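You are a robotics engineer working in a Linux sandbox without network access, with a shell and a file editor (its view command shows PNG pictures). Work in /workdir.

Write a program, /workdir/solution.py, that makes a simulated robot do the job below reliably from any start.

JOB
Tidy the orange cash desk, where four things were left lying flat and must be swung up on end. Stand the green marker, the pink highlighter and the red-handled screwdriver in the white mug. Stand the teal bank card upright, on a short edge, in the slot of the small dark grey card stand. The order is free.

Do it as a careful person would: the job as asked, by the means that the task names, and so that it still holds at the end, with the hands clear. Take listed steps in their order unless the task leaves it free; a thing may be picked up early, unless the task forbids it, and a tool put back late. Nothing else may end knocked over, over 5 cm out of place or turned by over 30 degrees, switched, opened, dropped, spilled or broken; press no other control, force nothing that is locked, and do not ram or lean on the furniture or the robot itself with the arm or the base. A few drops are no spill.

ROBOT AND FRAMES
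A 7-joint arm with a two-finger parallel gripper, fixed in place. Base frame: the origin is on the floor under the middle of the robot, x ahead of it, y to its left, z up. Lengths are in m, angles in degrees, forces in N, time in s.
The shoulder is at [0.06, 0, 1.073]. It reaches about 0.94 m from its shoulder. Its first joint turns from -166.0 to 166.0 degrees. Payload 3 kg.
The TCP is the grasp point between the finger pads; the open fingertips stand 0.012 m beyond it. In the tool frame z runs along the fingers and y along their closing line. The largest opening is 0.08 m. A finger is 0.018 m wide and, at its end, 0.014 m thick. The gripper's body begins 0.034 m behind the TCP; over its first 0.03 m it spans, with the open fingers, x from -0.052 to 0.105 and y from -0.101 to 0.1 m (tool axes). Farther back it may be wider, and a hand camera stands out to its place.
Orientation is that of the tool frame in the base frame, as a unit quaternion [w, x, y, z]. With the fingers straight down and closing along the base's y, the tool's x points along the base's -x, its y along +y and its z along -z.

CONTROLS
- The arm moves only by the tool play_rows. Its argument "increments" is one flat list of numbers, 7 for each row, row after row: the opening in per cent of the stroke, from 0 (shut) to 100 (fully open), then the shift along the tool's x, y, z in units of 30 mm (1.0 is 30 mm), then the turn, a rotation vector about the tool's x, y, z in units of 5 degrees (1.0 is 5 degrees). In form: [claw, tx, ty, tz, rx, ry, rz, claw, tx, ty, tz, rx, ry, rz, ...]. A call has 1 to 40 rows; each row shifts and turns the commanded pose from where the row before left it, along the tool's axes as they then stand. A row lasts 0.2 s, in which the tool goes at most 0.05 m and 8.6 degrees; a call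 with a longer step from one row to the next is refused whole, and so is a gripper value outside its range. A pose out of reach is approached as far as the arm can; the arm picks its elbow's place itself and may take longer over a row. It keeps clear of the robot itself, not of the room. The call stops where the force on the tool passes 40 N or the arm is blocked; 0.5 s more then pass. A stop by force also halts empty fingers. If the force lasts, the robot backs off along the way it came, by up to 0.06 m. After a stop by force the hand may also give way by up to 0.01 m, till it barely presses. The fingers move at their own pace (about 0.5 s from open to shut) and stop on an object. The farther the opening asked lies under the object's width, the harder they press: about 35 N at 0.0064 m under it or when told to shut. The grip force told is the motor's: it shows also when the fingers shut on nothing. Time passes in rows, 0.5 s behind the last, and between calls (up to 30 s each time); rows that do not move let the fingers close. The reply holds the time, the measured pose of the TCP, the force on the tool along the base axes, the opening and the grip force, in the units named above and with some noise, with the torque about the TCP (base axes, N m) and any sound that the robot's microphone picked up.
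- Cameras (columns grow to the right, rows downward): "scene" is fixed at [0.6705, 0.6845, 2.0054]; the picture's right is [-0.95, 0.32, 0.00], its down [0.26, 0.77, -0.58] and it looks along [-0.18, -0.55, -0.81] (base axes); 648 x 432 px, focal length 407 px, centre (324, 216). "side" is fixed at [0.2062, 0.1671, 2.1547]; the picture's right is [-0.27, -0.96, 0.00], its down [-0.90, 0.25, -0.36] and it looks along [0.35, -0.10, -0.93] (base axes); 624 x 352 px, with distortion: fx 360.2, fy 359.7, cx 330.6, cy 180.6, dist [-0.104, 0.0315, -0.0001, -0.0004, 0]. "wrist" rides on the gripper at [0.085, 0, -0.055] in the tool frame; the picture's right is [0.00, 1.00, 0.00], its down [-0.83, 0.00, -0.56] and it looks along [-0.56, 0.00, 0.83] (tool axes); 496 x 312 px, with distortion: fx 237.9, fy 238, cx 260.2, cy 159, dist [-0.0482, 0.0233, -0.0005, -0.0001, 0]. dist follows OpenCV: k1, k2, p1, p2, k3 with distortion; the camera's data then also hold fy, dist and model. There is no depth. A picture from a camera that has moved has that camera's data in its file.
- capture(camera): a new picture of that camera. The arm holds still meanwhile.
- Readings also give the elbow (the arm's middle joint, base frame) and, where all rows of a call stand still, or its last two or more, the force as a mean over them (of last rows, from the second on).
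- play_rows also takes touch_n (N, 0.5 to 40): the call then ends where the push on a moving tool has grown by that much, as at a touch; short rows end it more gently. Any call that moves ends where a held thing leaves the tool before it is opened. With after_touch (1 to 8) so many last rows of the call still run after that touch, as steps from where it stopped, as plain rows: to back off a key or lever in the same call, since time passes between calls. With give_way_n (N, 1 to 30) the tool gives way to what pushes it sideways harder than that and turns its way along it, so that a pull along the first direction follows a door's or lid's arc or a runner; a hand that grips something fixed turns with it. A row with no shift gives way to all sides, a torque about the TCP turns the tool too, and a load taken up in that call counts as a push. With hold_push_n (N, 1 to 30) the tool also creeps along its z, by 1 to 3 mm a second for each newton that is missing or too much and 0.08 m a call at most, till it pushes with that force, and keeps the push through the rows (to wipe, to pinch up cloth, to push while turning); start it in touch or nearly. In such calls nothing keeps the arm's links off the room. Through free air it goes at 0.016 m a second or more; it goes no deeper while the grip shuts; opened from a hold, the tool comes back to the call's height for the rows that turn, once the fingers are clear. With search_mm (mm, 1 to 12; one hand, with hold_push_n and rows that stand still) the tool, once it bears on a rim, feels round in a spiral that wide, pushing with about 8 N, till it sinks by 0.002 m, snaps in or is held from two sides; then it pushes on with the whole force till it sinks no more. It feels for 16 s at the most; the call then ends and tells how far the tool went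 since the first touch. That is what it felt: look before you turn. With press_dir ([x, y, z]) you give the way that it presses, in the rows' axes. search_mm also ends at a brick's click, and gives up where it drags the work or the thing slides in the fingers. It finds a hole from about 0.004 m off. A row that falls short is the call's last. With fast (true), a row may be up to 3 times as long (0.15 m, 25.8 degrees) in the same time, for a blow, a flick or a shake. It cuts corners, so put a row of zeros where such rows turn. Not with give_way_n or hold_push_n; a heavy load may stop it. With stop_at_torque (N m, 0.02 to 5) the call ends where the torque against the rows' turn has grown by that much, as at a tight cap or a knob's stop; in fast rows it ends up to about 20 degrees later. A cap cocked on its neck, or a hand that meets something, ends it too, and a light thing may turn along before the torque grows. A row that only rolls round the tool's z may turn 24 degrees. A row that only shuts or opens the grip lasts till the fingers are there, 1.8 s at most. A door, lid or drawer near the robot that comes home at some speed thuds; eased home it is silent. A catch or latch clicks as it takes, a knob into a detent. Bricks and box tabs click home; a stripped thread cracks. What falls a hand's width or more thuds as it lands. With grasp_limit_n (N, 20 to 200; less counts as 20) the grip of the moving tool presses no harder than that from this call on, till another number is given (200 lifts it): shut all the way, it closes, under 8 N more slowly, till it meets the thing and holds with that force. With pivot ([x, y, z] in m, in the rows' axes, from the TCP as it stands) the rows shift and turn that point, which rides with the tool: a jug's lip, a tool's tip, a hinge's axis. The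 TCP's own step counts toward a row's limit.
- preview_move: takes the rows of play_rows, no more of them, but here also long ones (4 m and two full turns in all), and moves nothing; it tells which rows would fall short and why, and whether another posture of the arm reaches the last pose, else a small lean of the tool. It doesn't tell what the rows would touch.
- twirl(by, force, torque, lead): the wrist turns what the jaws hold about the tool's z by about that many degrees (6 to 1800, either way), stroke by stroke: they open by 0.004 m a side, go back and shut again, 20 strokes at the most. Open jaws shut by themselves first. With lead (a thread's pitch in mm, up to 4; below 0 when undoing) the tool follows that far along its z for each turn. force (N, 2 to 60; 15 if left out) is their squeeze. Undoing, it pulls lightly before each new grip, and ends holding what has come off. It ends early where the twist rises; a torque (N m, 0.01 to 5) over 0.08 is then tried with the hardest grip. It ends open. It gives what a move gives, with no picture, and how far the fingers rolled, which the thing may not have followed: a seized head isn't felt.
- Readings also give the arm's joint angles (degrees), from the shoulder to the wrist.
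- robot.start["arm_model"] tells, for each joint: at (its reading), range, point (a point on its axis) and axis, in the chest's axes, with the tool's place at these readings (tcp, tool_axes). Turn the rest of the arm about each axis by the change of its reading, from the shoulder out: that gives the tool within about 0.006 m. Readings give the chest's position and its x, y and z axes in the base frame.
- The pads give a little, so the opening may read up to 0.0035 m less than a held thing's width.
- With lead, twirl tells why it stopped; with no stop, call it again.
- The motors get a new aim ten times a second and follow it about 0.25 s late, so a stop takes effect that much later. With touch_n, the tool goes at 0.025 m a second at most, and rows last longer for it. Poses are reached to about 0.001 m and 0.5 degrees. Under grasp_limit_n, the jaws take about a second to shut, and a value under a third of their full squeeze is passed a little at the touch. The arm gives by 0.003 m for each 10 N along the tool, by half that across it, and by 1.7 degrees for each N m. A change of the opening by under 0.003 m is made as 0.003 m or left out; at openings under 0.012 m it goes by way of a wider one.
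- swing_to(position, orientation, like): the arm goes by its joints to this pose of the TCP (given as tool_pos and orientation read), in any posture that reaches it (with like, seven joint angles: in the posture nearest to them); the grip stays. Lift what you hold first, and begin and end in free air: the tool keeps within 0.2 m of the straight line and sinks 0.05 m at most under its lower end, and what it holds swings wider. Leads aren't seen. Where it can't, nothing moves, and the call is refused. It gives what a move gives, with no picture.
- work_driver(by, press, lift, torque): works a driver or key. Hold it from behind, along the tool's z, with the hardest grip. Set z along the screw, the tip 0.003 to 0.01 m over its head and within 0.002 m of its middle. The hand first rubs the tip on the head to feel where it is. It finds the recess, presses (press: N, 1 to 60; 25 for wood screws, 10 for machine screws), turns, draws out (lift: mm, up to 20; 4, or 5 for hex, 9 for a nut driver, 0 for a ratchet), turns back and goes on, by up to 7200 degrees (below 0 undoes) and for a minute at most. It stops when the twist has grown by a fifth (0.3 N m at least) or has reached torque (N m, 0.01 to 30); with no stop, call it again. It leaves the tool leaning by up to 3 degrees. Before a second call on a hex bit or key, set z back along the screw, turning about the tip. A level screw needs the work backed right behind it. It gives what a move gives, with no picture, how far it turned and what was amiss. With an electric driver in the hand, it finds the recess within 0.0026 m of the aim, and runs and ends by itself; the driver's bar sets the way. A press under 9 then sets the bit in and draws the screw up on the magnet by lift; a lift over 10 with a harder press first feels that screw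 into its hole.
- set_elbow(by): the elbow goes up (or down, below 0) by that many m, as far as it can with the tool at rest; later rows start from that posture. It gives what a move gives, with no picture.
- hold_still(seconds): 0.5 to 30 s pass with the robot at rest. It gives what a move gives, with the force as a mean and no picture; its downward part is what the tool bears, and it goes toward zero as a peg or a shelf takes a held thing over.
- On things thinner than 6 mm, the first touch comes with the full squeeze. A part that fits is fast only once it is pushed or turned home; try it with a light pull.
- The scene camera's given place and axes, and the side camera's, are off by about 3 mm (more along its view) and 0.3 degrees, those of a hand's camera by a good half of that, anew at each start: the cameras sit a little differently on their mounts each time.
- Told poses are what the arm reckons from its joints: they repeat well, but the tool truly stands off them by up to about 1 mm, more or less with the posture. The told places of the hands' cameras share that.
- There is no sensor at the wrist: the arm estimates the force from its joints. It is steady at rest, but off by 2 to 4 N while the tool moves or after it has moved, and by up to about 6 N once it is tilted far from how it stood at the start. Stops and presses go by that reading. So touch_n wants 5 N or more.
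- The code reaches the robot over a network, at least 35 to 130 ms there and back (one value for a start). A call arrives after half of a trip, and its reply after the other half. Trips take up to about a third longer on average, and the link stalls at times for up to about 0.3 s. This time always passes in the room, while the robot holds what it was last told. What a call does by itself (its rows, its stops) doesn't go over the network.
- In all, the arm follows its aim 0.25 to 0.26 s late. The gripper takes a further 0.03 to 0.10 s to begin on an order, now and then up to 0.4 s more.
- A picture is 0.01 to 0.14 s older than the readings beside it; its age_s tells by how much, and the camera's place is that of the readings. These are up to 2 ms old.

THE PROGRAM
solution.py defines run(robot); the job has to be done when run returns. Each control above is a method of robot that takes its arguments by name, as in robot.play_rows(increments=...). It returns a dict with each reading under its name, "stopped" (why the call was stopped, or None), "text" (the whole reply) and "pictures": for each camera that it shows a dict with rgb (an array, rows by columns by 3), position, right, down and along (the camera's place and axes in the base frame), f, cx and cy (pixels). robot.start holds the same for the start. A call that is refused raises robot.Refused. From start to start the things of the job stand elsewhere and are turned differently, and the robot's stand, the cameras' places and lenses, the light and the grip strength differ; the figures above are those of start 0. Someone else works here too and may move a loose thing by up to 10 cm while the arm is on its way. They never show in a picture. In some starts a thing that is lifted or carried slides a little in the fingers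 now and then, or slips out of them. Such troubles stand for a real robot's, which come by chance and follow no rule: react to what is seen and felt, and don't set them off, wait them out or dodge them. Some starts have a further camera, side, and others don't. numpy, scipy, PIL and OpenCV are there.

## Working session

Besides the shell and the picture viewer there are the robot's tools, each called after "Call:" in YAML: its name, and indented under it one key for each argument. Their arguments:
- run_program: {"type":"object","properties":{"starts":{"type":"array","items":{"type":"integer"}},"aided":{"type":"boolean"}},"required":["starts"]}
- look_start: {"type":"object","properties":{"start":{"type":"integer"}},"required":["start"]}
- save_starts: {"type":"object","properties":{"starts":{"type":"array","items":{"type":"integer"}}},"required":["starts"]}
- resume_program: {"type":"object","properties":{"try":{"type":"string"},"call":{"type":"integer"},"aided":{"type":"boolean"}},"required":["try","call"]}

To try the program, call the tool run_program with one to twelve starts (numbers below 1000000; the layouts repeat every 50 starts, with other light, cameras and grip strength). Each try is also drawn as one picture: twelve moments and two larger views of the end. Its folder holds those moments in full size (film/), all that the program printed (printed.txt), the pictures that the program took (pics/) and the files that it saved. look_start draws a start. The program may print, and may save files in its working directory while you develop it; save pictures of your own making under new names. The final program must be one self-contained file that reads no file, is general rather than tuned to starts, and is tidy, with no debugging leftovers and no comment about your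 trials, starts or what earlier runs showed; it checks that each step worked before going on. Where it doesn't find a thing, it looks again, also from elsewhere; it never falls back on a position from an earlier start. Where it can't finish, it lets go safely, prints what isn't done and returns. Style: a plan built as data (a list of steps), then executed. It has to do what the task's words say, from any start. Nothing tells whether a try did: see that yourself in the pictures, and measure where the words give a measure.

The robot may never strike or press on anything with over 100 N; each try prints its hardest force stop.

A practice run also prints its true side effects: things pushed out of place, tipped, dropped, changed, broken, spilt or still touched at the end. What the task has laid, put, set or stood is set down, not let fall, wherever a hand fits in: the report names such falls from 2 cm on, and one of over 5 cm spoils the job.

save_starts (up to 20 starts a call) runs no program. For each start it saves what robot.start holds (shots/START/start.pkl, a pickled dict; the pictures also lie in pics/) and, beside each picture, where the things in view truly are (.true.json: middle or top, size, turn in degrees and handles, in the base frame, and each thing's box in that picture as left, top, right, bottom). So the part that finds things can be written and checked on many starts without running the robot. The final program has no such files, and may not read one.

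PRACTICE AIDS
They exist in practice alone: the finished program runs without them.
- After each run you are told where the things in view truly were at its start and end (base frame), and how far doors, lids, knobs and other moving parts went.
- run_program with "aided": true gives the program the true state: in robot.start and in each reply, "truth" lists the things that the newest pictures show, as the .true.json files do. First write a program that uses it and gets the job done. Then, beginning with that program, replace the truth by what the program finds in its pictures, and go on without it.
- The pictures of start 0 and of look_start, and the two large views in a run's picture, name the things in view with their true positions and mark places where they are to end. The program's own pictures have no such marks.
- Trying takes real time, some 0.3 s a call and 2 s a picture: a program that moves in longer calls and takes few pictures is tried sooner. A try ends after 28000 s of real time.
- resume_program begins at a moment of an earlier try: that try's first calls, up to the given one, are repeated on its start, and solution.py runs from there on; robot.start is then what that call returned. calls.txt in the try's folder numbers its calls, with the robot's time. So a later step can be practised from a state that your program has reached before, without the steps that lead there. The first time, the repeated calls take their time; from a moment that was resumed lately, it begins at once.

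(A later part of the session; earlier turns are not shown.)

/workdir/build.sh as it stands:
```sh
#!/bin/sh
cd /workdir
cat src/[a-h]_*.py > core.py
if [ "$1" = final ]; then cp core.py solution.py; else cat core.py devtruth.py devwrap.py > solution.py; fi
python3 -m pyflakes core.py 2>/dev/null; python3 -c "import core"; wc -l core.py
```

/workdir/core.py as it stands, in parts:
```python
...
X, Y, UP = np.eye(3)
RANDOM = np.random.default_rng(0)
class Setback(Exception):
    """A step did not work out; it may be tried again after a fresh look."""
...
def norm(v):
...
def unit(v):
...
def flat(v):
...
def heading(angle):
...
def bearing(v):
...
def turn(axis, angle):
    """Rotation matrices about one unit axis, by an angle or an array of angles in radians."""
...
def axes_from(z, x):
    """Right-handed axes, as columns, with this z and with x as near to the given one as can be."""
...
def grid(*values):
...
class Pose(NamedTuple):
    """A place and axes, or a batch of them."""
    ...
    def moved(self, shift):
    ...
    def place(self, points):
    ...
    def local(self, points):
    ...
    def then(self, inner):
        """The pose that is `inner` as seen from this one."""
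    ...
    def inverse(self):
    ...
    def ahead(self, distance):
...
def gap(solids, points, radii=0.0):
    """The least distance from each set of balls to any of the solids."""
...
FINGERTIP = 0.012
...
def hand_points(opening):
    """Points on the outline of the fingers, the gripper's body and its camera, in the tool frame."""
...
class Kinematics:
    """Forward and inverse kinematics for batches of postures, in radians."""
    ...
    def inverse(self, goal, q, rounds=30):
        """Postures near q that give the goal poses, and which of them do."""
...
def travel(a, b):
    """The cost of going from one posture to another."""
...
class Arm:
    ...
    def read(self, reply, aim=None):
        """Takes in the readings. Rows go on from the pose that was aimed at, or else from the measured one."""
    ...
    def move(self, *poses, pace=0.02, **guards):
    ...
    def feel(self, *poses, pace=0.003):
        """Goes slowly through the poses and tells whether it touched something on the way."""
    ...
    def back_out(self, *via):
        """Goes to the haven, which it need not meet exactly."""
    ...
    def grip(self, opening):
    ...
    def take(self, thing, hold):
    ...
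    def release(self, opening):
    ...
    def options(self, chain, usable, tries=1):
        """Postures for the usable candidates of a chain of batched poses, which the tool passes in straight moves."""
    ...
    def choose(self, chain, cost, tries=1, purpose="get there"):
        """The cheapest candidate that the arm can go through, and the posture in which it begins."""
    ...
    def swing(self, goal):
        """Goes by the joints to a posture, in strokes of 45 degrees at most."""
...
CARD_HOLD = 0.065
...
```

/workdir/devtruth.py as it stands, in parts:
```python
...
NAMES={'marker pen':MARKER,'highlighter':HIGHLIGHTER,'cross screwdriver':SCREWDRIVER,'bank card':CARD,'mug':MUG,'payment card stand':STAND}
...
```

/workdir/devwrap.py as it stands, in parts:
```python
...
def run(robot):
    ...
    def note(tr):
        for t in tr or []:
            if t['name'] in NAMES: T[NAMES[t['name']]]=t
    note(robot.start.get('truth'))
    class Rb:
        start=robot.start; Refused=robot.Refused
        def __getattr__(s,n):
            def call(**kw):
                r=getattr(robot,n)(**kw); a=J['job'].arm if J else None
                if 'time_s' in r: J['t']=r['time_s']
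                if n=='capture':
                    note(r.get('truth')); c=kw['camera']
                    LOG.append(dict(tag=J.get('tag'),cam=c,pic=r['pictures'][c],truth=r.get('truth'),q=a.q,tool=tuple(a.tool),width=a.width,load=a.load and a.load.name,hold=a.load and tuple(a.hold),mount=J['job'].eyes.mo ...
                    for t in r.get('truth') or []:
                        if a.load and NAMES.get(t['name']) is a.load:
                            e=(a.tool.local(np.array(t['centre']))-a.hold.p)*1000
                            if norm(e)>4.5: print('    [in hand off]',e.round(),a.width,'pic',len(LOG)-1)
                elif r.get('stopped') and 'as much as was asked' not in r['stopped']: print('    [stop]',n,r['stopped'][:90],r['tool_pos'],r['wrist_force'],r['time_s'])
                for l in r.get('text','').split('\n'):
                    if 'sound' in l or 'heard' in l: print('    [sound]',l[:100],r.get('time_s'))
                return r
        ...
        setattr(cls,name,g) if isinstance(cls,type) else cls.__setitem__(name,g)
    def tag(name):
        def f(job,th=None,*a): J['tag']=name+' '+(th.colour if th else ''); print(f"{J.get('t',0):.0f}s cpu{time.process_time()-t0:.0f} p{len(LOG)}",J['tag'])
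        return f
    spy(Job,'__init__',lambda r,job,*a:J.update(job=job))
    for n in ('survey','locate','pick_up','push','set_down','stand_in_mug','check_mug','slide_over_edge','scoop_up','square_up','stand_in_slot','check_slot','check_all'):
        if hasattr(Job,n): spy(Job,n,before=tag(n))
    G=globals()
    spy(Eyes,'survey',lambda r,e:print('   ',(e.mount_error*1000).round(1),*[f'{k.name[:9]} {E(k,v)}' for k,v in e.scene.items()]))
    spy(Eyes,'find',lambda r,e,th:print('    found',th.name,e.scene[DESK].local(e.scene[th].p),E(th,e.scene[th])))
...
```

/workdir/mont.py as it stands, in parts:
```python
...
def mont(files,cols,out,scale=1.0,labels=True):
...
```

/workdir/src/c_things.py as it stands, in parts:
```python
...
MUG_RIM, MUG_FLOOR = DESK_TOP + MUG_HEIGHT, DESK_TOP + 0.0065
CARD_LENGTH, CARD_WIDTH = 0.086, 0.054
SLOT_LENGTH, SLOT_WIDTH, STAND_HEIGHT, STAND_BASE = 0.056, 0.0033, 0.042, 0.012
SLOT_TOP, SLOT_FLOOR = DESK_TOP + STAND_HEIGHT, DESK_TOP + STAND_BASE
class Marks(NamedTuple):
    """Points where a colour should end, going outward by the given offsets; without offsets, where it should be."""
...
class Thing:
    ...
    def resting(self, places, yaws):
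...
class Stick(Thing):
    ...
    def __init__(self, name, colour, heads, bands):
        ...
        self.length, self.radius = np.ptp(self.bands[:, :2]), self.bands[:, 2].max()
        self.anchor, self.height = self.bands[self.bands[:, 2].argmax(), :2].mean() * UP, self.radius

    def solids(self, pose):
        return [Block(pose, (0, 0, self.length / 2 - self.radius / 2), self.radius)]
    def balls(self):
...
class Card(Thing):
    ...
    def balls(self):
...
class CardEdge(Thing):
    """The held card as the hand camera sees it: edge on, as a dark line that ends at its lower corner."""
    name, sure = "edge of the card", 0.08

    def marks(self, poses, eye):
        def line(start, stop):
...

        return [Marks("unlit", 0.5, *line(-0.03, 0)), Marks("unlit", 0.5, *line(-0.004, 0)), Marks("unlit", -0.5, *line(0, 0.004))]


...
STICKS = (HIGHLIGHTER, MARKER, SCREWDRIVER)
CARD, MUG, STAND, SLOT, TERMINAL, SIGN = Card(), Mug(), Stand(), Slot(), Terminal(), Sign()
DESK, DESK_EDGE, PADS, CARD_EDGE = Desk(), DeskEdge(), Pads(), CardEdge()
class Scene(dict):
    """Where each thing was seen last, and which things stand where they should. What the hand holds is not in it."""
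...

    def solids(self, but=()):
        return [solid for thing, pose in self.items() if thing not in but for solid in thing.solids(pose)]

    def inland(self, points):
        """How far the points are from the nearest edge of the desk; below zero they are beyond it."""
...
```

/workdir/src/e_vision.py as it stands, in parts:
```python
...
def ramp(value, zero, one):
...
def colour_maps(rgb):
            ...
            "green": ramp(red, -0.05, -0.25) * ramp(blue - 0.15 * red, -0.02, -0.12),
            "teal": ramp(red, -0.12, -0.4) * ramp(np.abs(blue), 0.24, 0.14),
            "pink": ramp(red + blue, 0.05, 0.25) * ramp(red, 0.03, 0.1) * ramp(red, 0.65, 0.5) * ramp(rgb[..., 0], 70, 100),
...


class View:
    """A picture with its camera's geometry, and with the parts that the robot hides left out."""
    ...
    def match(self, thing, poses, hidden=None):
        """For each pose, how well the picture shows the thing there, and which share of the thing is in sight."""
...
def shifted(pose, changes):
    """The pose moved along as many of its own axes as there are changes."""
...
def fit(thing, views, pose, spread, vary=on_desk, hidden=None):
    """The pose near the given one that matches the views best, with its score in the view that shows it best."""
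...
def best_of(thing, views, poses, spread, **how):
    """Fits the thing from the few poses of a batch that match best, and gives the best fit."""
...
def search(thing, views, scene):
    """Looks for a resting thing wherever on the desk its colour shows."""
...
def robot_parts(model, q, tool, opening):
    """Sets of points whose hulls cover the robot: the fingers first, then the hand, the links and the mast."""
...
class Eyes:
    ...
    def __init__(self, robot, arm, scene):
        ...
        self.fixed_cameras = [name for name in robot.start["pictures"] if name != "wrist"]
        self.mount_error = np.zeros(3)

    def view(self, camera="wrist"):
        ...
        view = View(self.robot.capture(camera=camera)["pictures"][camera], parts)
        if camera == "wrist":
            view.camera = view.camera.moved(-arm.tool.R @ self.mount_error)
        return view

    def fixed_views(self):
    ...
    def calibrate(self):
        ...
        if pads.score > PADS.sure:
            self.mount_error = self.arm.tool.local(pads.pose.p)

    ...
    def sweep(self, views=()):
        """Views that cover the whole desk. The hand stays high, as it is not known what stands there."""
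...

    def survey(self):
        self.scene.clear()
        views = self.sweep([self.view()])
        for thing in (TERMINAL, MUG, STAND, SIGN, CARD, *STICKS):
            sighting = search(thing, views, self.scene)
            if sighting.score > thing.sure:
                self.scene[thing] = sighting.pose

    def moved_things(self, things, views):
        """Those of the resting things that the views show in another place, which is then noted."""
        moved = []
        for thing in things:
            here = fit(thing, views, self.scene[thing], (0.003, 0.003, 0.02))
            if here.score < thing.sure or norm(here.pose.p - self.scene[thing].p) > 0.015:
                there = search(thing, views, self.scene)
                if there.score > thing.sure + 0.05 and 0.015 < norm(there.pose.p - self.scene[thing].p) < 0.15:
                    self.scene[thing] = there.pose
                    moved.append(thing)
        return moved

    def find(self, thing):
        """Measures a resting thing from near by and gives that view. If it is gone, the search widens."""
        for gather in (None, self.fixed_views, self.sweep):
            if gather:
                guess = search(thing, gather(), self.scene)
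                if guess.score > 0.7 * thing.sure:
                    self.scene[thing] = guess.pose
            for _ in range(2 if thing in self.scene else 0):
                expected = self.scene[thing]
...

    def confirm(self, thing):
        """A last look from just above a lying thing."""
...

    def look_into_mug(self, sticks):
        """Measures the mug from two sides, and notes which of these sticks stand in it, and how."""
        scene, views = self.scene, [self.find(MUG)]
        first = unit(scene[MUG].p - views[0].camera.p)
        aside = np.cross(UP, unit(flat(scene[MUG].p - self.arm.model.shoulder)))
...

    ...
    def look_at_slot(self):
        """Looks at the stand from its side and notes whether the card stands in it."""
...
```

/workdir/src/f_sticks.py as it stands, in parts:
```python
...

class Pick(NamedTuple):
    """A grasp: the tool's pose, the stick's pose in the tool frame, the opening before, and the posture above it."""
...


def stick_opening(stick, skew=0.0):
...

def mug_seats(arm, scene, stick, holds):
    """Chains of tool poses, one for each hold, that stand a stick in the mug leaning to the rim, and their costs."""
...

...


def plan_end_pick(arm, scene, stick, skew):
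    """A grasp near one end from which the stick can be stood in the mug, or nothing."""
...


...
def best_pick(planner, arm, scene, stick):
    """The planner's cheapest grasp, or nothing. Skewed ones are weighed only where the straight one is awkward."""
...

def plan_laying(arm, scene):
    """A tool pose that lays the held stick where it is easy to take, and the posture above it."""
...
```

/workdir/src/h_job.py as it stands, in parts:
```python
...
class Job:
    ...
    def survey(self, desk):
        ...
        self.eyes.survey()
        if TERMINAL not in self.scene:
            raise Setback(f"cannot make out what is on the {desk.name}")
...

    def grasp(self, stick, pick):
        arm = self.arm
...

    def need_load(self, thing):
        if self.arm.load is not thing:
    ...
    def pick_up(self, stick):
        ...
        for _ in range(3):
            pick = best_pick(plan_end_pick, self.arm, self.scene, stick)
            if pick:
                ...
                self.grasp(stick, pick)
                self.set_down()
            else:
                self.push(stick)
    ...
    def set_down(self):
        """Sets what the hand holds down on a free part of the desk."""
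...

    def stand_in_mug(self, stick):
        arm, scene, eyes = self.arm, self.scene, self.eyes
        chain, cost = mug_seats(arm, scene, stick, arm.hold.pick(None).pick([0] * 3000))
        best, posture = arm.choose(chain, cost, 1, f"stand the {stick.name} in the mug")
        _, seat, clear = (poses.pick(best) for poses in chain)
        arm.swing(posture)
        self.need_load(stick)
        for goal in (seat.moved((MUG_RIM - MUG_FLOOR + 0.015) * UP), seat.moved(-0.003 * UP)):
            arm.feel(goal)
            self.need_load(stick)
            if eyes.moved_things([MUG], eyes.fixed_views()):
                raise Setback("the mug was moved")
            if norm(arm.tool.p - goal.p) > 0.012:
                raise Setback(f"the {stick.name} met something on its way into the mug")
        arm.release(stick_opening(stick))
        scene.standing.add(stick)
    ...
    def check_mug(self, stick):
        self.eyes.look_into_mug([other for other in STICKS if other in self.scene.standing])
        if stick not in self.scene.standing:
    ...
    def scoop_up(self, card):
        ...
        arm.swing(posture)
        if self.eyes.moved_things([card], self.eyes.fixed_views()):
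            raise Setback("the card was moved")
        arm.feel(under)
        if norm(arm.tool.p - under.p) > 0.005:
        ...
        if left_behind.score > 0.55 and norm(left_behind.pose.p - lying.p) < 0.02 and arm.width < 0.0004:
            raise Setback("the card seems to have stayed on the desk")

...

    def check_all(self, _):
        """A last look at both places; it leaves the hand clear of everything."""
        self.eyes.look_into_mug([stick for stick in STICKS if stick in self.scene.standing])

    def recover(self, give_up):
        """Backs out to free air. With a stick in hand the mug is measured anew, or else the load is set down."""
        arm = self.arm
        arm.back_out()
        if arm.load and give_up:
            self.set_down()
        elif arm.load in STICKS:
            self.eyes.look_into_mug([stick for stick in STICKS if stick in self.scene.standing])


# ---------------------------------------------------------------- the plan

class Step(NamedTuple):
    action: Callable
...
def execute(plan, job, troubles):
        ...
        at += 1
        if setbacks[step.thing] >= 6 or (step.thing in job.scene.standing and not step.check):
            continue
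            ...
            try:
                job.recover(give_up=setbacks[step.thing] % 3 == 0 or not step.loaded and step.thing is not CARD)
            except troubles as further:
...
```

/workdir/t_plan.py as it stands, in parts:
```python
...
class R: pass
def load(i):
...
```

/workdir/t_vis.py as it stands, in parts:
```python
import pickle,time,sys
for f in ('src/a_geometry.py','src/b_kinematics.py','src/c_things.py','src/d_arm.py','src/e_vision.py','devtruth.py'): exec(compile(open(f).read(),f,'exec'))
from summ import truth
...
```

View /workdir/runs/014_start4/film.png

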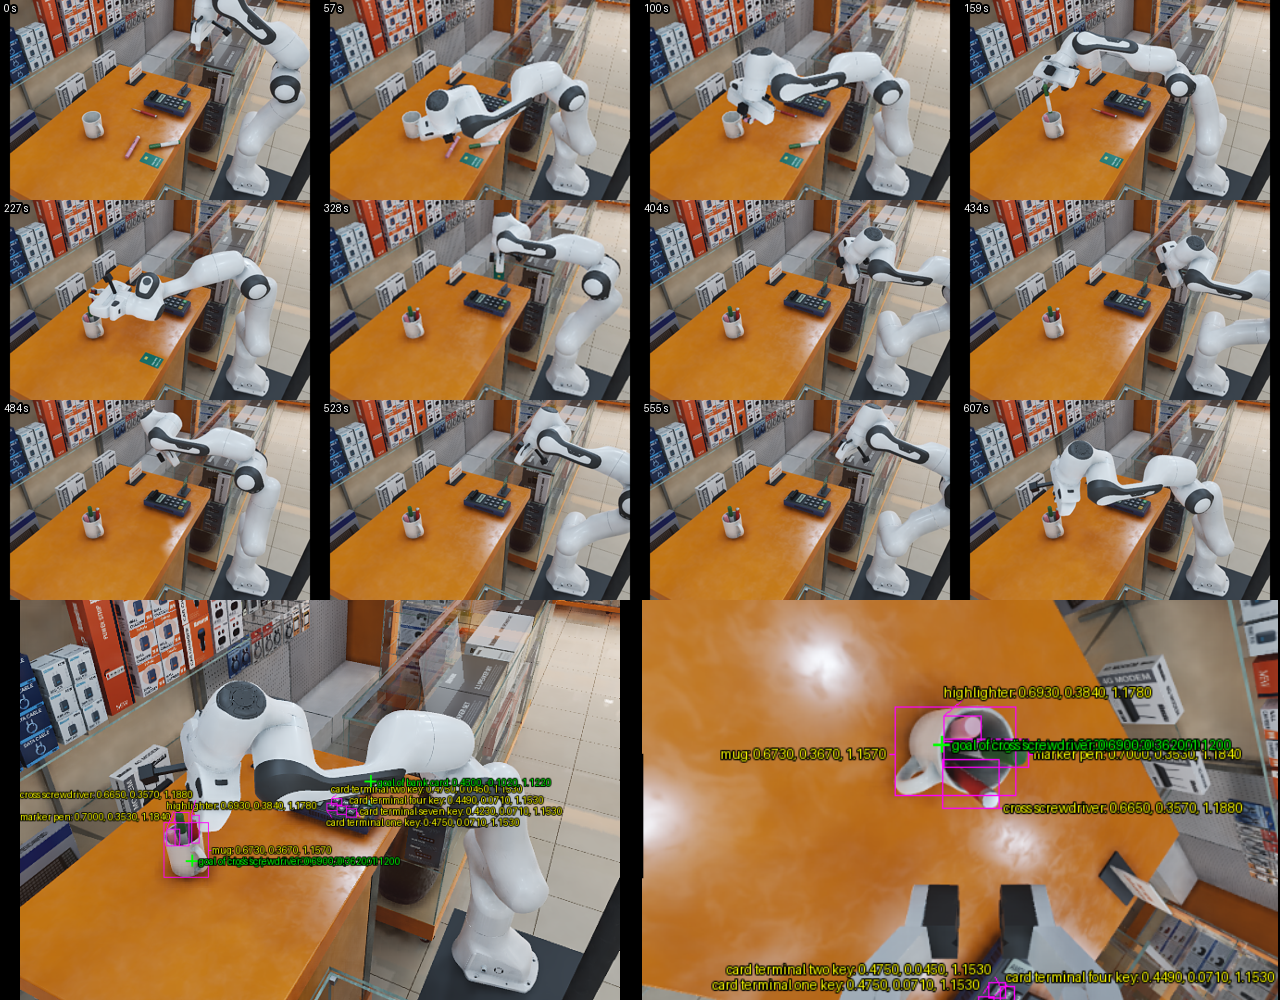

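```bash
cd /workdir && cat > lp.py <<'EOF'
import pickle,sys,cv2,numpy as np
from mont import mont
_c={}
def LOG(run):
    if run not in _c: _c.clear(); _c[run]=pickle.load(open(f'runs/{run}/log.pkl','rb'))
    return _c[run]
if __name__=='__main__':
    ims=[]
    for a in sys.argv[3:]:
        run,ks=a.split(':')
        for k in ks.split(','):
            e=LOG(run)[int(k)]; im=np.array(e['pic']['rgb'])[...,::-1].copy(); cv2.putText(im,f"{run}:{k} {e['tag']}",(3,12),0,0.4,(0,255,255),1); ims.append(im)
    mont(ims,int(sys.argv[1]),'v/m.png',float(sys.argv[2]))
EOF
python3 lp.py 3 1 014_start4:64,66,68,72 014_start8:52,53; tail -1 runs/014_start4/out.txt
```

```text
END 606.9 [('green', [1.117, 1.252], 90), ('cool', [1.11, 1.205], 0), ('pink', [1.116, 1.24], 80), ('red', [1.116, 1.26], 8), ('teal', [1.122, 1.208], 3), ('dark', [1.11, 1.152], 0)]
```

View /workdir/v/m.png

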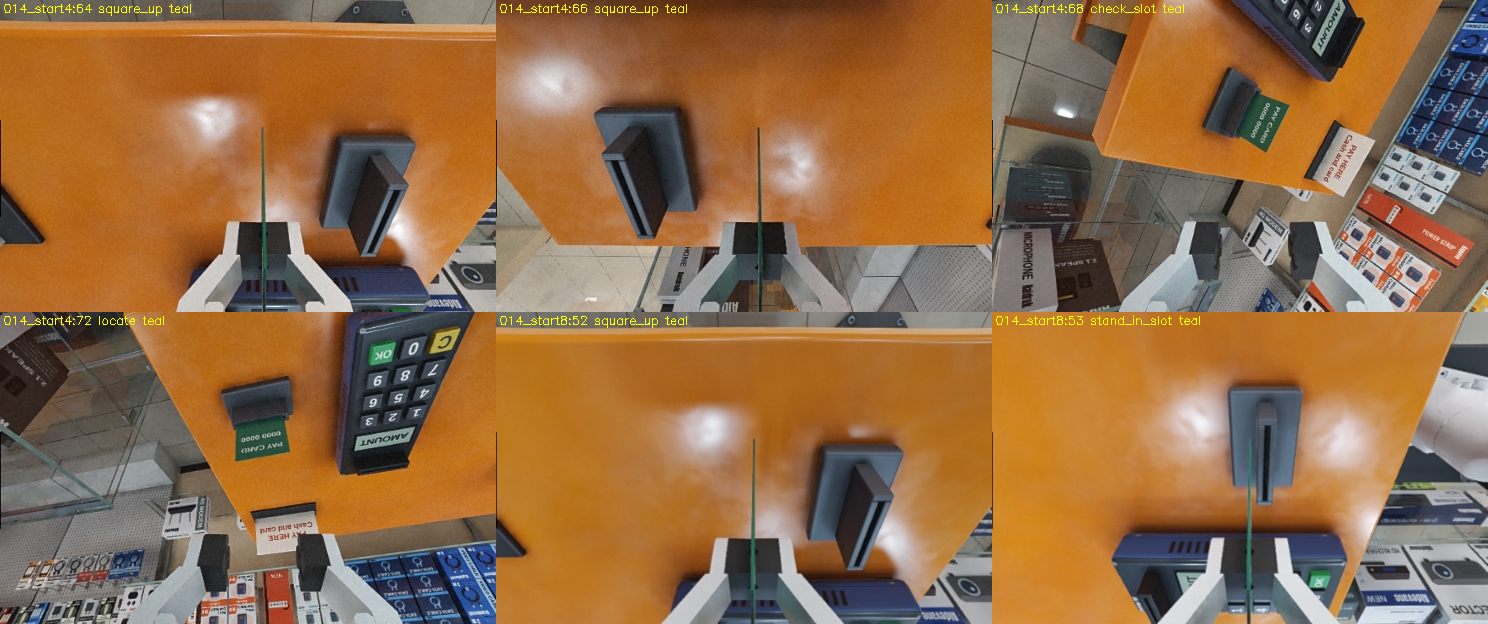

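```bash
cd /workdir && sed -n '3,40p' runs/014_start6/out.txt | grep -v "hand off" | cut -c1-150;  sed -n '3,22p' runs/014_start7/out.txt | cut -c1-150; python3 - <<'EOF'
from lp import *
for k,e in enumerate(LOG('014_start6')[:36]):
    t=[x for x in e['truth'] if x['name']=='highlighter']
    if k>11: print(k,e['cam'],e['tag'],t and (t[0]['centre'],t[0]['yaw'],t[0]['tilt']))
EOF
```

```text
22s cpu28 p8 locate pink
    found white mug [ 0.314 -0.046  0.   ] err [ 0 -1  0]
    found pink highlighter [0.292 0.117 0.008] err [0 0 0]
47s cpu29 p13 pick_up pink
pink highlighter, pick_up: the fingers missed the pink highlighter
64s cpu31 p14 locate pink
    found white mug [ 0.313 -0.048  0.   ] err [ 0 -3  0]
    found pink highlighter [ 0.482 -0.099  0.008] err [ 3 -3  0]
75s cpu35 p22 pick_up pink
    grasp tilt 30.0 open 0.061 width 0.0145
92s cpu38 p23 stand_in_mug pink
    touch [-1.8 -0.7 16. ]
pink highlighter, stand_in_mug: the pink highlighter met something on its way into the mug
    found white mug [ 0.314 -0.046  0.   ] err [ 0 -1  0]
119s cpu42 p29 stand_in_mug pink
    touch [-1.5  0.7 15.9]
pink highlighter, stand_in_mug: the pink highlighter met something on its way into the mug
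142s cpu45 p33 set_down 
156s cpu46 p33 locate pink
    found white mug [ 0.314 -0.046  0.   ] err [1 0 0]
    found pink highlighter [0.067 0.036 0.008] err [-2 -1  0]
164s cpu48 p38 pick_up pink
    grasp tilt 30.0 open 0.029 width 0.0147
177s cpu50 p39 stand_in_mug pink
198s cpu54 p43 check_mug pink
    found white mug [ 0.315 -0.046  0.   ] err [1 0 0]
    in mug pink 0.61 err [-3  0 -1] lean 8.0 [1.116, 1.24]
206s cpu56 p45 locate green
29s cpu34 p9 locate pink
    found white mug [0.401 0.046 0.   ] err [0 0 0]
    found pink highlighter [ 0.378 -0.115  0.008] err [-1  1  0]
55s cpu36 p14 pick_up pink
    [stop] play_rows stopped in row 8: the held thing left the tool; the commanded pose is now the measured one [0.7138, 0.055, 1.1823] [1.6, 2.1, 1.2
pink highlighter, pick_up: the pink highlighter slipped out of the fingers
67s cpu37 p15 locate pink
    found white mug [0.402 0.046 0.   ] err [0 0 0]
    in mug pink 0.07 err [ 39 167  59] lean 8.0 [1.107, 1.13]
    found pink highlighter [ 0.384 -0.129  0.008] err [0 1 0]
76s cpu41 p22 pick_up pink
    grasp tilt 20.0 open 0.029 width 0.015
88s cpu43 p23 stand_in_mug pink
    [in hand off] [-2.  1.  5.] 0.015 pic 23
    [in hand off] [-2.  1.  5.] 0.015 pic 24
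    touch [ 0.4 -1.9  4.7]
111s cpu45 p27 check_mug pink
    found white mug [0.402 0.046 0.   ] err [0 0 0]
    in mug pink 0.54 err [ 2  0 -2] lean 22.0 [1.115, 1.236]
119s cpu47 p29 locate green
12 wrist locate pink ([0.721, 0.429, 1.118], 117.0, 0)
13 wrist pick_up pink ([0.721, 0.429, 1.118], 117.0, 0)
14 scene locate pink ([0.907, 0.215, 1.118], 36.0, 108)
15 side locate pink ([0.907, 0.215, 1.118], 36.0, 108)
16 wrist locate pink ([0.907, 0.215, 1.118], 36.0, 108)
17 wrist locate pink ([0.907, 0.215, 1.118], 36.0, 108)
18 wrist locate pink ([0.907, 0.215, 1.118], 36.0, 108)
19 scene locate pink ([0.907, 0.215, 1.118], 36.0, 108)
20 side locate pink ([0.907, 0.215, 1.118], 36.0, 108)
21 wrist locate pink ([0.907, 0.215, 1.118], 36.0, 108)
22 wrist pick_up pink ([0.907, 0.215, 1.118], 36.0, 108)
23 scene stand_in_mug pink ([0.743, 0.282, 1.269], -114.0, 82)
24 side stand_in_mug pink ([0.743, 0.282, 1.269], -114.0, 82)
25 scene stand_in_mug pink ([0.742, 0.281, 1.178], -112.0, 82)
26 side stand_in_mug pink ([0.742, 0.281, 1.178], -112.0, 82)
27 wrist stand_in_mug pink ([0.761, 0.293, 1.352], -14.0, 51)
28 wrist stand_in_mug pink ([0.722, 0.372, 1.336], -2.0, 24)
29 scene stand_in_mug pink ([0.745, 0.284, 1.269], -105.0, 89)
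30 side stand_in_mug pink ([0.745, 0.284, 1.269], -105.0, 89)
31 scene stand_in_mug pink ([0.744, 0.284, 1.178], -102.0, 89)
32 side stand_in_mug pink ([0.744, 0.284, 1.178], -102.0, 89)
33 scene locate pink ([0.497, 0.35, 1.118], -178.0, 36)
34 side locate pink ([0.497, 0.35, 1.118], -178.0, 36)
35 wrist locate pink ([0.497, 0.35, 1.118], -178.0, 36)
```

```bash
cd /workdir && python3 - <<'EOF'
p='src/f_sticks.py'; s=open(p).read()
a=s.index('class Pick'); b=s.index('def mug_seats')
s=s[:a]+'''def stick_opening(stick):
    return 2 * stick.radius + 0.012


def lying_grasps(scene, stick, head, tilt, inset):
    """Tool poses on a lying stick, `inset` from its head and tilted back over it; below zero the camera trails."""
    pose = scene[stick]
    down = -head[:, None] * unit(flat(pose.R[:, 2]))
    side, lean = np.where(tilt < 0, -1, 1)[:, None], np.abs(tilt)[:, None]
    centred = Pose(pose.p - (stick.length / 2 - inset[:, None]) * down,
                   axes_from(np.sin(lean) * down - np.cos(lean) * UP, side * down))
    lowest = centred.place(hand_points(0)[:40])[..., 2].min(1, keepdims=True)
    return centred.moved((pose.p[2] - stick.radius + 0.0012 - lowest) * UP)


def grasp_options(arm, scene, stick, grasps, tries):
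    """The ways to come down on the grasps from above, with their costs."""
    points = grasps.place(hand_points(stick_opening(stick)))
    room = np.minimum(gap(scene.solids(but=[stick]), points[:, 40:]) - 0.003,
                      gap(scene.solids(but=[stick, DESK, CARD]), points[:, :40]))
    found = arm.options([grasps.moved(0.06 * UP), grasps], room > 0.001, tries)
    cost = found.cost + 0.3 * travel(found.first, arm.q) + 150 * np.maximum(0, 0.009 - room[found.index])
    return found._replace(cost=cost)


'''+s[b:]
a=s.index('def plan_end_pick'); b=s.index('def plan_laying')
s=s[:a]+'''def plan_end_pick(arm, scene, stick):
    """A grasp near one end from which the stick can be stood in the mug, and the posture above it; or nothing."""
    deepest = stick.length - (MUG_RIM - MUG_FLOOR) - 0.021
    kinds = grid(stick.heads, np.radians([-30, -20, -10, -1, 1, 10, 20, 30, 38, 45]),
                 np.unique(np.minimum([0.014, 0.02, 0.026], deepest)))
    grasps = lying_grasps(scene, stick, *kinds.T)
    picks = grasp_options(arm, scene, stick, grasps, 12)
    if not len(picks.index):
        return None
    kind = RANDOM.choice(np.unique(picks.index), 3000)
    chain, seat_cost = mug_seats(arm, scene, stick, grasps.inverse().then(scene[stick]).pick(kind))
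    seat_cost -= 20 * np.minimum(kinds[kind, 2], 0.02)
    facing = (chain[1].R[..., 2] * unit(flat(chain[1].p - arm.model.shoulder))).sum(1) > -0.1
    places = arm.options(chain, np.isfinite(seat_cost) & facing)
    total = picks.cost[:, None] + places.cost + seat_cost[places.index] + travel(picks.first[:, None], places.first)
    total[picks.index[:, None] != kind[places.index]] = np.inf
    if not np.isfinite(total).any():
        return None
    best = total.min(1).argmin()
    return grasps.pick(picks.index[best]), picks.first[best]


def plan_any_pick(arm, scene, stick):
    """A grasp anywhere on the stick's body, good enough to lay it elsewhere, and the posture above it; or nothing."""
    kinds = grid((-1, 1), np.radians([-30, -15, -1, 1, 15, 30, 45]), np.arange(0.012, stick.length, 0.012))
    along = kinds[:, 0] * (stick.length / 2 - kinds[:, 2])
    grasps = lying_grasps(scene, stick, *kinds[(along > stick.body[0] + 0.01) & (along < stick.body[1] - 0.01)].T)
    picks = grasp_options(arm, scene, stick, grasps, 8)
    if not len(picks.index):
        return None
    best = np.argmin(picks.cost + 5 * norm(grasps.p[picks.index] - scene[stick].p))
    return grasps.pick(picks.index[best]), picks.first[best]


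def plan_push(arm, scene, stick):
    """Tool poses between which the shut fingers push a stick into the open or within reach, and the posture."""
    pose, count, others = scene[stick], 2000, scene.solids(but=[stick, DESK, CARD])
    quarter, stroke = RANDOM.integers(4, size=count), RANDOM.uniform(0.03, 0.13, (count, 1))
    way, sideways = heading(bearing(pose.R[:, 2]) + quarter * np.pi / 2), quarter[:, None] % 2 == 1
    tilt = RANDOM.uniform(-0.4, 0.7, count)
    axes = axes_from(-UP, heading(bearing(way) + np.pi / 2 * RANDOM.integers(4, size=count))) @ turn(Y, tilt)
    points = Pose(np.zeros((count, 3)), axes).place(hand_points(0))
    lowest = points[..., 2].min(1, keepdims=True)
    lead = np.where(points[..., 2] < lowest + 0.02, (points * way[:, None]).sum(-1), -1).max(1, keepdims=True)
    touch = np.where(sideways, pose.ahead(np.mean(stick.body)).p - stick.radius * way, pose.p - stick.length / 2 * way)
    across = np.cross(UP, way)
    aside = RANDOM.uniform(-0.005, 0.005, (count, 1)) - FINGERTIP * (axes[..., 2] * across).sum(1, keepdims=True)
    start = Pose(touch - (lead + 0.008) * way + aside * across + (0.003 - stick.radius - lowest) * UP, axes)

    track = np.linspace(0, 1, 6)[:, None, None, None] * (stroke * way)[:, None]
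    centres = pose.place(stick.balls()[0]) + track
    room, space = gap(others, start.place(hand_points(0)) + track).min(0), gap(others, centres)
    usable = ((room > 0.002) & (gap(DESK.solids(scene[DESK]), start.place(hand_points(0)[40:])) > 0.005)
              & (space.min(0) > np.minimum(space[0], stick.radius + 0.004) - 0.003)
              & (scene.inland(centres[-1]).min(1) > 0.02))
    cramped = np.maximum(0, 0.06 - gap(others, centres[-1, :, :, None])).mean(1)
    remote = np.maximum(0, norm(flat(pose.p + stroke * way - arm.model.shoulder)) - 0.68)
    cost = 60 * cramped + 30 * remote + 3 * stroke[:, 0] + 2 * tilt ** 2 + 150 * np.maximum(0, 0.007 - room)
    stop = start.moved((stroke + 0.008) * way)
    chain = [start.moved(0.06 * UP), start, stop]
    best, posture = arm.choose(chain, np.where(usable, cost, np.inf), 2, f"get at the {stick.name}")
    return start.pick(best), stop.pick(best), posture


'''+s[b:]
open(p,'w').write(s)

p='src/c_things.py'; s=open(p).read()
s=s.replace('''        self.anchor, self.height = self.bands[self.bands[:, 2].argmax(), :2].mean() * UP, self.radius
''','''        self.anchor, self.height = self.bands[self.bands[:, 2].argmax(), :2].mean() * UP, self.radius
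        self.body = self.bands[self.bands[:, 2] > self.radius / 2, :2].ravel()[[0, -1]]
''')
s=s.replace('''        return [Marks("unlit", 0.5, *line(-0.03, 0)), Marks("unlit", 0.5, *line(-0.004, 0)), Marks("unlit", -0.5, *line(0, 0.004))]''',
'''        return [Marks("unlit", 0.1, *line(-0.04, 0)), Marks("unlit", 0.5, *line(-0.01, 0)),
                Marks("unlit", -0.55, *line(0, 0.01))]''')
s=s.replace('''    def solids(self, but=()):''','''    def __missing__(self, thing):
        raise Setback(f"the place of the {thing.name} is not known")

    def solids(self, but=()):''')
open(p,'w').write(s)

p='src/e_vision.py'; s=open(p).read()
s=s.replace("ramp(np.abs(blue), 0.24, 0.14)","ramp(blue, 0.24, 0.14)")
open(p,'w').write(s)

p='src/h_job.py'; s=open(p).read()
a=s.index('    def grasp(self'); b=s.index('    def need_load')
s=s[:a]+'''    def grasp(self, stick, grasp, posture):
        arm = self.arm
        arm.grip(stick_opening(stick))
        self.come_down(stick, grasp, posture)
        arm.grip(0)
        if abs(arm.width - 2 * stick.radius + 0.001) > 0.0045:
            arm.grip(stick_opening(stick))
            raise Setback(f"the fingers missed the {stick.name}")
        arm.take(stick, grasp.inverse().then(self.scene[stick]))
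        arm.back_out()
        self.need_load(stick)

    def come_down(self, thing, goal, posture):
        """Brings the hand down to a lying thing, making sure on the way that nothing was moved."""
        arm = self.arm
        arm.swing(posture)
        self.need_all_in_place()
        if not arm.feel(goal.moved(0.025 * UP)):
            self.eyes.confirm(thing)
            arm.feel(goal)
        if norm(arm.tool.p - goal.p) > 0.004:
            raise Setback(f"something is in the way above the {thing.name}")

    def need_all_in_place(self):
        for thing in self.eyes.moved_things():
            raise Setback(f"the {thing.name} was moved")

'''+s[b:]
a=s.index('            pick = best_pick(plan_end_pick'); b=s.index('                self.set_down()\n            else')
s=s[:a]+'''            pick = plan_end_pick(self.arm, self.scene, stick)
            if pick:
                return self.grasp(stick, *pick)
            pick = plan_any_pick(self.arm, self.scene, stick)
            if pick:
                self.grasp(stick, *pick)
'''+s[b:]
open(p,'w').write(s)
EOF
cat > t_log.py <<'EOF'
from t_plan import *
from lp import LOG
import glob
ALL={t.name:t for t in (*STICKS,CARD,MUG,STAND,TERMINAL,SIGN,DESK)}
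def mk(run,k):
    e=LOG(run)[k]; i=int(run.split('start')[1])%50
    st=pickle.load(open(f'shots/{i}/start.pkl','rb')); model=Kinematics(st); tool=Pose(*e['tool'])
    parts=robot_parts(model,e['q'],tool,e['width'])[:2 if e['cam']=='wrist' else None]
    if e['load'] and ALL[e['load']] in STICKS:
        L=ALL[e['load']]; parts.append(tool.then(Pose(*e['hold'])).place(grid((-1,1),(-1,1),(-1,1))*(L.radius,L.radius,L.length/2)))
    v=View(e['pic'],parts)
    if e['cam']=='wrist': v.camera=v.camera.moved(-tool.R@e['mount'])
    sc=Scene(); sc.update({ALL[n]:Pose(*p) for n,p in e['scene'].items()}); sc.standing={ALL[n] for n in e['standing']}
    T={NAMES[t['name']]:t for t in e['truth'] or [] if t['name'] in NAMES}
    return e,v,sc,tool,T
EOF
cat > t_edge.py <<'EOF'
from t_log import *
for d in sorted(glob.glob('runs/'+sys.argv[1]+'*')):
    run=d[5:]; out=[]
    for k,e in enumerate(LOG(run)):
        if e['tag'].startswith('square_up'):
            e,v,sc,tool,T=mk(run,k)
            g=grid(np.arange(-0.02, 0.021, 0.002), np.arange(-0.003, 0.0031, 0.0005), [CARD_HOLD - CARD_LENGTH / 2])
            f=best_of(CARD_EDGE,[v],shifted(tool,g),(0.001,0.0003),vary=shifted)
            sco=v.match(CARD_EDGE,shifted(tool,g))[0]/0.6; far=np.abs(g[:,0]-tool.local(f.pose.p)[0])>0.008
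            out.append(f"{k} {f.score:.2f}/{sco[far].max():.2f} {((f.pose.p-T[CARD]['centre'])@tool.R*1000).round(1)}")
        if e['tag'].startswith('check_slot'):
            e,v,sc,tool,T=mk(run,k); st=sc[STAND]; up=Pose(st.p+(STAND_BASE+CARD_LENGTH/2)*UP,st.R)
            out.append('slot %.2f'%fit(CARD,[v],up,(0.002,0.002,0.02),hidden=lambda points,_:points[...,2]<SLOT_TOP+0.004).score)
    print(run,' | '.join(out))
EOF
./build.sh; python3 t_edge.py 014
```

```text
1587 core.py
014_start1 56 0.40/0.13 [ 1.8  0.4 -0. ] | slot 0.73
014_start2 51 0.42/0.15 [ 0.9 -0.2  0. ] | slot 0.83
014_start3 74 0.55/0.14 [ 0.9 -0.1 -0.7] | slot 0.81
014_start4 64 0.47/0.18 [ 0.4 -0.   0. ] | 66 0.65/0.09 [-0.7 -1.   0.6] | slot 0.72
014_start5 57 0.51/0.16 [ 1.2  0.1 -0.4] | slot 0.88
014_start6 82 0.26/0.08 [ 1.4  0.2 -0.4] | 84 0.24/0.09 [ 1.4 -0.6 -0. ] | 86 0.28/0.07 [ 1.3  0.1 -0.2] | slot 0.79
014_start7 60 0.65/0.10 [ 1.   0.9 -0.6] | slot 0.73
014_start8 52 0.38/0.10 [ 0.1  0.  -0. ] | 54 0.35/0.08 [ 0.3  0.2 -0.1] | 56 0.38/0.13 [0.9 0.3 0.2]
```

```bash
cd /workdir && python3 - <<'EOF'
p='src/c_things.py'; s=open(p).read()
s=s.replace('''*line(-0.01, 0)),
                Marks("unlit", -0.55, *line(0, 0.01))]''','''*line(-0.008, 0.0017)),
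                Marks("unlit", -0.55, *line(0.0017, 0.012))]''')
s=s.replace('"edge of the card", 0.08','"edge of the card", 0.1')
open(p,'w').write(s)

p='src/e_vision.py'; s=open(p).read()
s=s.replace('''        self.mount_error = np.zeros(3)
''','''        self.mount_errors = {name: np.zeros(3) for name in robot.start["pictures"]}
''')
s=s.replace('''        if camera == "wrist":
            view.camera = view.camera.moved(-arm.tool.R @ self.mount_error)
''','''        mount = arm.tool.R if camera == "wrist" else np.eye(3)
        view.camera = view.camera.moved(-mount @ self.mount_errors[camera])
''')
s=s.replace("self.mount_error = self.arm.tool.local",'self.mount_errors["wrist"] = self.arm.tool.local')
a=s.index('    def survey(self)'); b=s.index('    def find(self')
s=s[:a]+'''    def survey(self):
        """Finds all things on the desk, and learns from them how far the fixed cameras are off."""
        self.scene.clear()
        views = self.sweep([self.view()])
        for thing in (TERMINAL, MUG, STAND, SIGN, CARD, *STICKS):
            sighting = search(thing, views, self.scene)
            if sighting.score > thing.sure:
                self.scene[thing] = sighting.pose
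        for camera, view in zip(self.fixed_cameras, views[1:]):
            fits = {thing: fit(thing, [view], self.scene[thing], (0.006, 0.006, 0.01)) for thing in self.scene.resting()}
            errors = [seen.pose.p - self.scene[thing].p for thing, seen in fits.items() if seen.score > thing.sure]
            if errors:
                self.mount_errors[camera] += np.median(errors, 0)

    def moved_things(self):
        """The resting things that the fixed cameras show in another place, which is then noted."""
        views, moved = self.fixed_views(), []
        for thing in self.scene.resting():
            known = self.scene[thing]
            here = fit(thing, views, known, (0.003, 0.003, 0.02))
            if here.score < thing.sure or norm(here.pose.p - known.p) > 0.018:
                there = search(thing, views, self.scene)
                if there.score > thing.sure + 0.05 and 0.018 < norm(there.pose.p - known.p) < 0.15:
                    self.scene[thing] = there.pose
                    moved.append(thing)
        return moved

'''+s[b:]
s=s.replace('''    def look_into_mug(self, sticks):
        """Measures the mug from two sides, and notes which of these sticks stand in it, and how."""
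        scene, views = self.scene, [self.find(MUG)]
''','''    def look_into_mug(self):
        """Measures the mug from two sides, and notes which sticks stand in it, and how."""
        scene, views = self.scene, [self.find(MUG)]
        sticks = [stick for stick in STICKS if stick not in scene.resting() and stick is not self.arm.load]
''')
open(p,'w').write(s)

p='src/c_things.py'; s=open(p).read()
s=s.replace('''    def solids(self, but=()):''','''    def resting(self):
        return [thing for thing in self if thing is not DESK and thing not in self.standing]

    def solids(self, but=()):''')
open(p,'w').write(s)

p='src/h_job.py'; s=open(p).read()
a=s.index('        if TERMINAL not in self.scene'); b=s.index('    def grasp(self')
s=s[:a]+'''        if TERMINAL not in self.scene or SIGN not in self.scene:
            raise Setback(f"cannot make out all that is on the {desk.name}")

    def locate(self, thing):
        """Notes what was moved meanwhile, then measures where the thing is to go and where it lies."""
        self.eyes.moved_things()
        if thing is CARD:
            self.eyes.find(STAND)
            if CARD not in self.scene:
                self.eyes.look_at_slot()
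        else:
            self.eyes.look_into_mug()
            if thing not in self.scene.standing:
                self.eyes.find(thing)

'''+s[b:]
a=s.index('    def stand_in_mug'); b=s.index('        arm.release(stick_opening(stick))')
s=s[:a]+'''    def stand_in_mug(self, stick):
        arm, scene = self.arm, self.scene
        self.need_all_in_place()
        chain, cost = mug_seats(arm, scene, stick, arm.hold.pick(None).pick([0] * 3000))
        best, posture = arm.choose(chain, cost, 1, f"stand the {stick.name} in the mug")
        _, seat, clear = (poses.pick(best) for poses in chain)
        arm.swing(posture)
        for goal, slack in ((seat.moved((MUG_RIM - MUG_FLOOR + 0.015) * UP), 0.005), (seat.moved(-0.005 * UP), 0.022)):
            self.need_load(stick)
            arm.feel(goal)
            self.need_all_in_place()
            if norm(arm.tool.p - goal.p) > slack:
                raise Setback(f"the {stick.name} met something on its way into the mug")
        self.need_load(stick)
'''+s[b:]
s=s.replace("self.eyes.look_into_mug([other for other in STICKS if other in self.scene.standing])","self.eyes.look_into_mug()")
s=s.replace("self.eyes.look_into_mug([stick for stick in STICKS if stick in self.scene.standing])","self.eyes.look_into_mug()")
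s=s.replace('''            arm.swing(posture)
            arm.move(press.moved(0.02 * UP), pace=0.01)
            self.eyes.confirm(card)
            if arm.feel(press.moved(0.002 * UP)):
                raise Setback("something is in the way above the card")
''','''            self.come_down(card, press.moved(0.002 * UP), posture)
''')
s=s.replace('''        if self.eyes.moved_things([card], self.eyes.fixed_views()):
            raise Setback("the card was moved")
''','''        self.need_all_in_place()
''')
s=s.replace('''            raise Setback("the card seems to have stayed on the desk")''','''            arm.load, scene[card] = None, left_behind.pose
            raise Setback("the card stayed on the desk")''')
a=s.index('    def check_all'); b=s.index('# ---------------------------------------------------------------- the plan')
s=s[:a]+'''    def check_all(self, _):
        """A last look into the mug, which leaves the hand clear of everything."""
        self.eyes.moved_things()
        self.eyes.look_into_mug()

    def recover(self, let_go):
        """Backs out to free air. A load is then set down, or with a stick in hand the mug is measured anew."""
        self.arm.back_out()
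        if self.arm.load and let_go:
            self.set_down()
        elif self.arm.load in STICKS:
            self.eyes.look_into_mug()


'''+s[b:]
s=s.replace('''                job.recover(give_up=setbacks[step.thing] % 3 == 0 or not step.loaded and step.thing is not CARD)''',
'''                regrasp = step.thing in STICKS and (setbacks[step.thing] % 3 == 0 or not step.loaded)
                job.recover(let_go=regrasp or setbacks[step.thing] == MOST_SETBACKS)''')
s=s.replace("setbacks[step.thing] >= 6","setbacks[step.thing] == MOST_SETBACKS")
s=s.replace("class Step(NamedTuple):","MOST_SETBACKS = 7\n\n\nclass Step(NamedTuple):")
open(p,'w').write(s)

p='devwrap.py'; s=open(p).read()
s=s.replace("                r=getattr(robot,n)(**kw); a=J['job'].arm if J else None\n",
"""                a=J['job'].arm if J else None
                try: r=getattr(robot,n)(**kw)
                except robot.Refused:
                    print('    [refused]',n,np.degrees(a.q).round(1).tolist(),np.round(kw.get('like',0),1).tolist()); raise
                if n=='swing_to' and not r.get('stopped') and np.abs(np.array(r['joint angles'])-kw['like']).max()>6: print('    [other posture]',r['joint angles'],np.round(kw['like']))
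""")
s=s.replace("mount=J['job'].eyes.mount_error.copy()","mount=J['job'].eyes.mount_errors[c].copy()")
s=s.replace("(e.mount_error*1000).round(1)","*[(m*1000).round(1) for m in e.mount_errors.values()]")
s=s.replace("            if t['name'] in NAMES: T[NAMES[t['name']]]=t\n","""            if t['name'] in NAMES:
                th=NAMES[t['name']]; old=T.get(th); T[th]=t
                if old and J and th in J['job'].scene.resting() and 'slide' not in J['tag'] and norm(np.subtract(old['centre'],t['centre']))>0.008: print('    [truly moved]',th.name,old['centre'],t['centre'],J['tag'],len(LOG))
""")
open(p,'w').write(s)
p='t_log.py'; s=open(p).read()
s=s.replace("v.camera=v.camera.moved(-tool.R@e['mount'])\n","v.camera=v.camera.moved(-tool.R@e['mount'])\n    elif run>'015': v.camera=v.camera.moved(-e['mount'])\n")
open(p,'w').write(s)
EOF
./build.sh; python3 t_edge.py 014_start[1-4]
```

```text
1594 core.py
014_start1 56 0.40/0.12 [ 0.9  0.4 -0. ] | slot 0.73
014_start2 51 0.42/0.15 [ 0.1 -0.2  0. ] | slot 0.83
014_start3 74 0.56/0.13 [ 0.  -0.1 -0.7] | slot 0.81
014_start4 64 0.47/0.17 [-0.5  0.   0. ] | 66 0.65/0.08 [-1.6 -0.9  0.6] | slot 0.72
```

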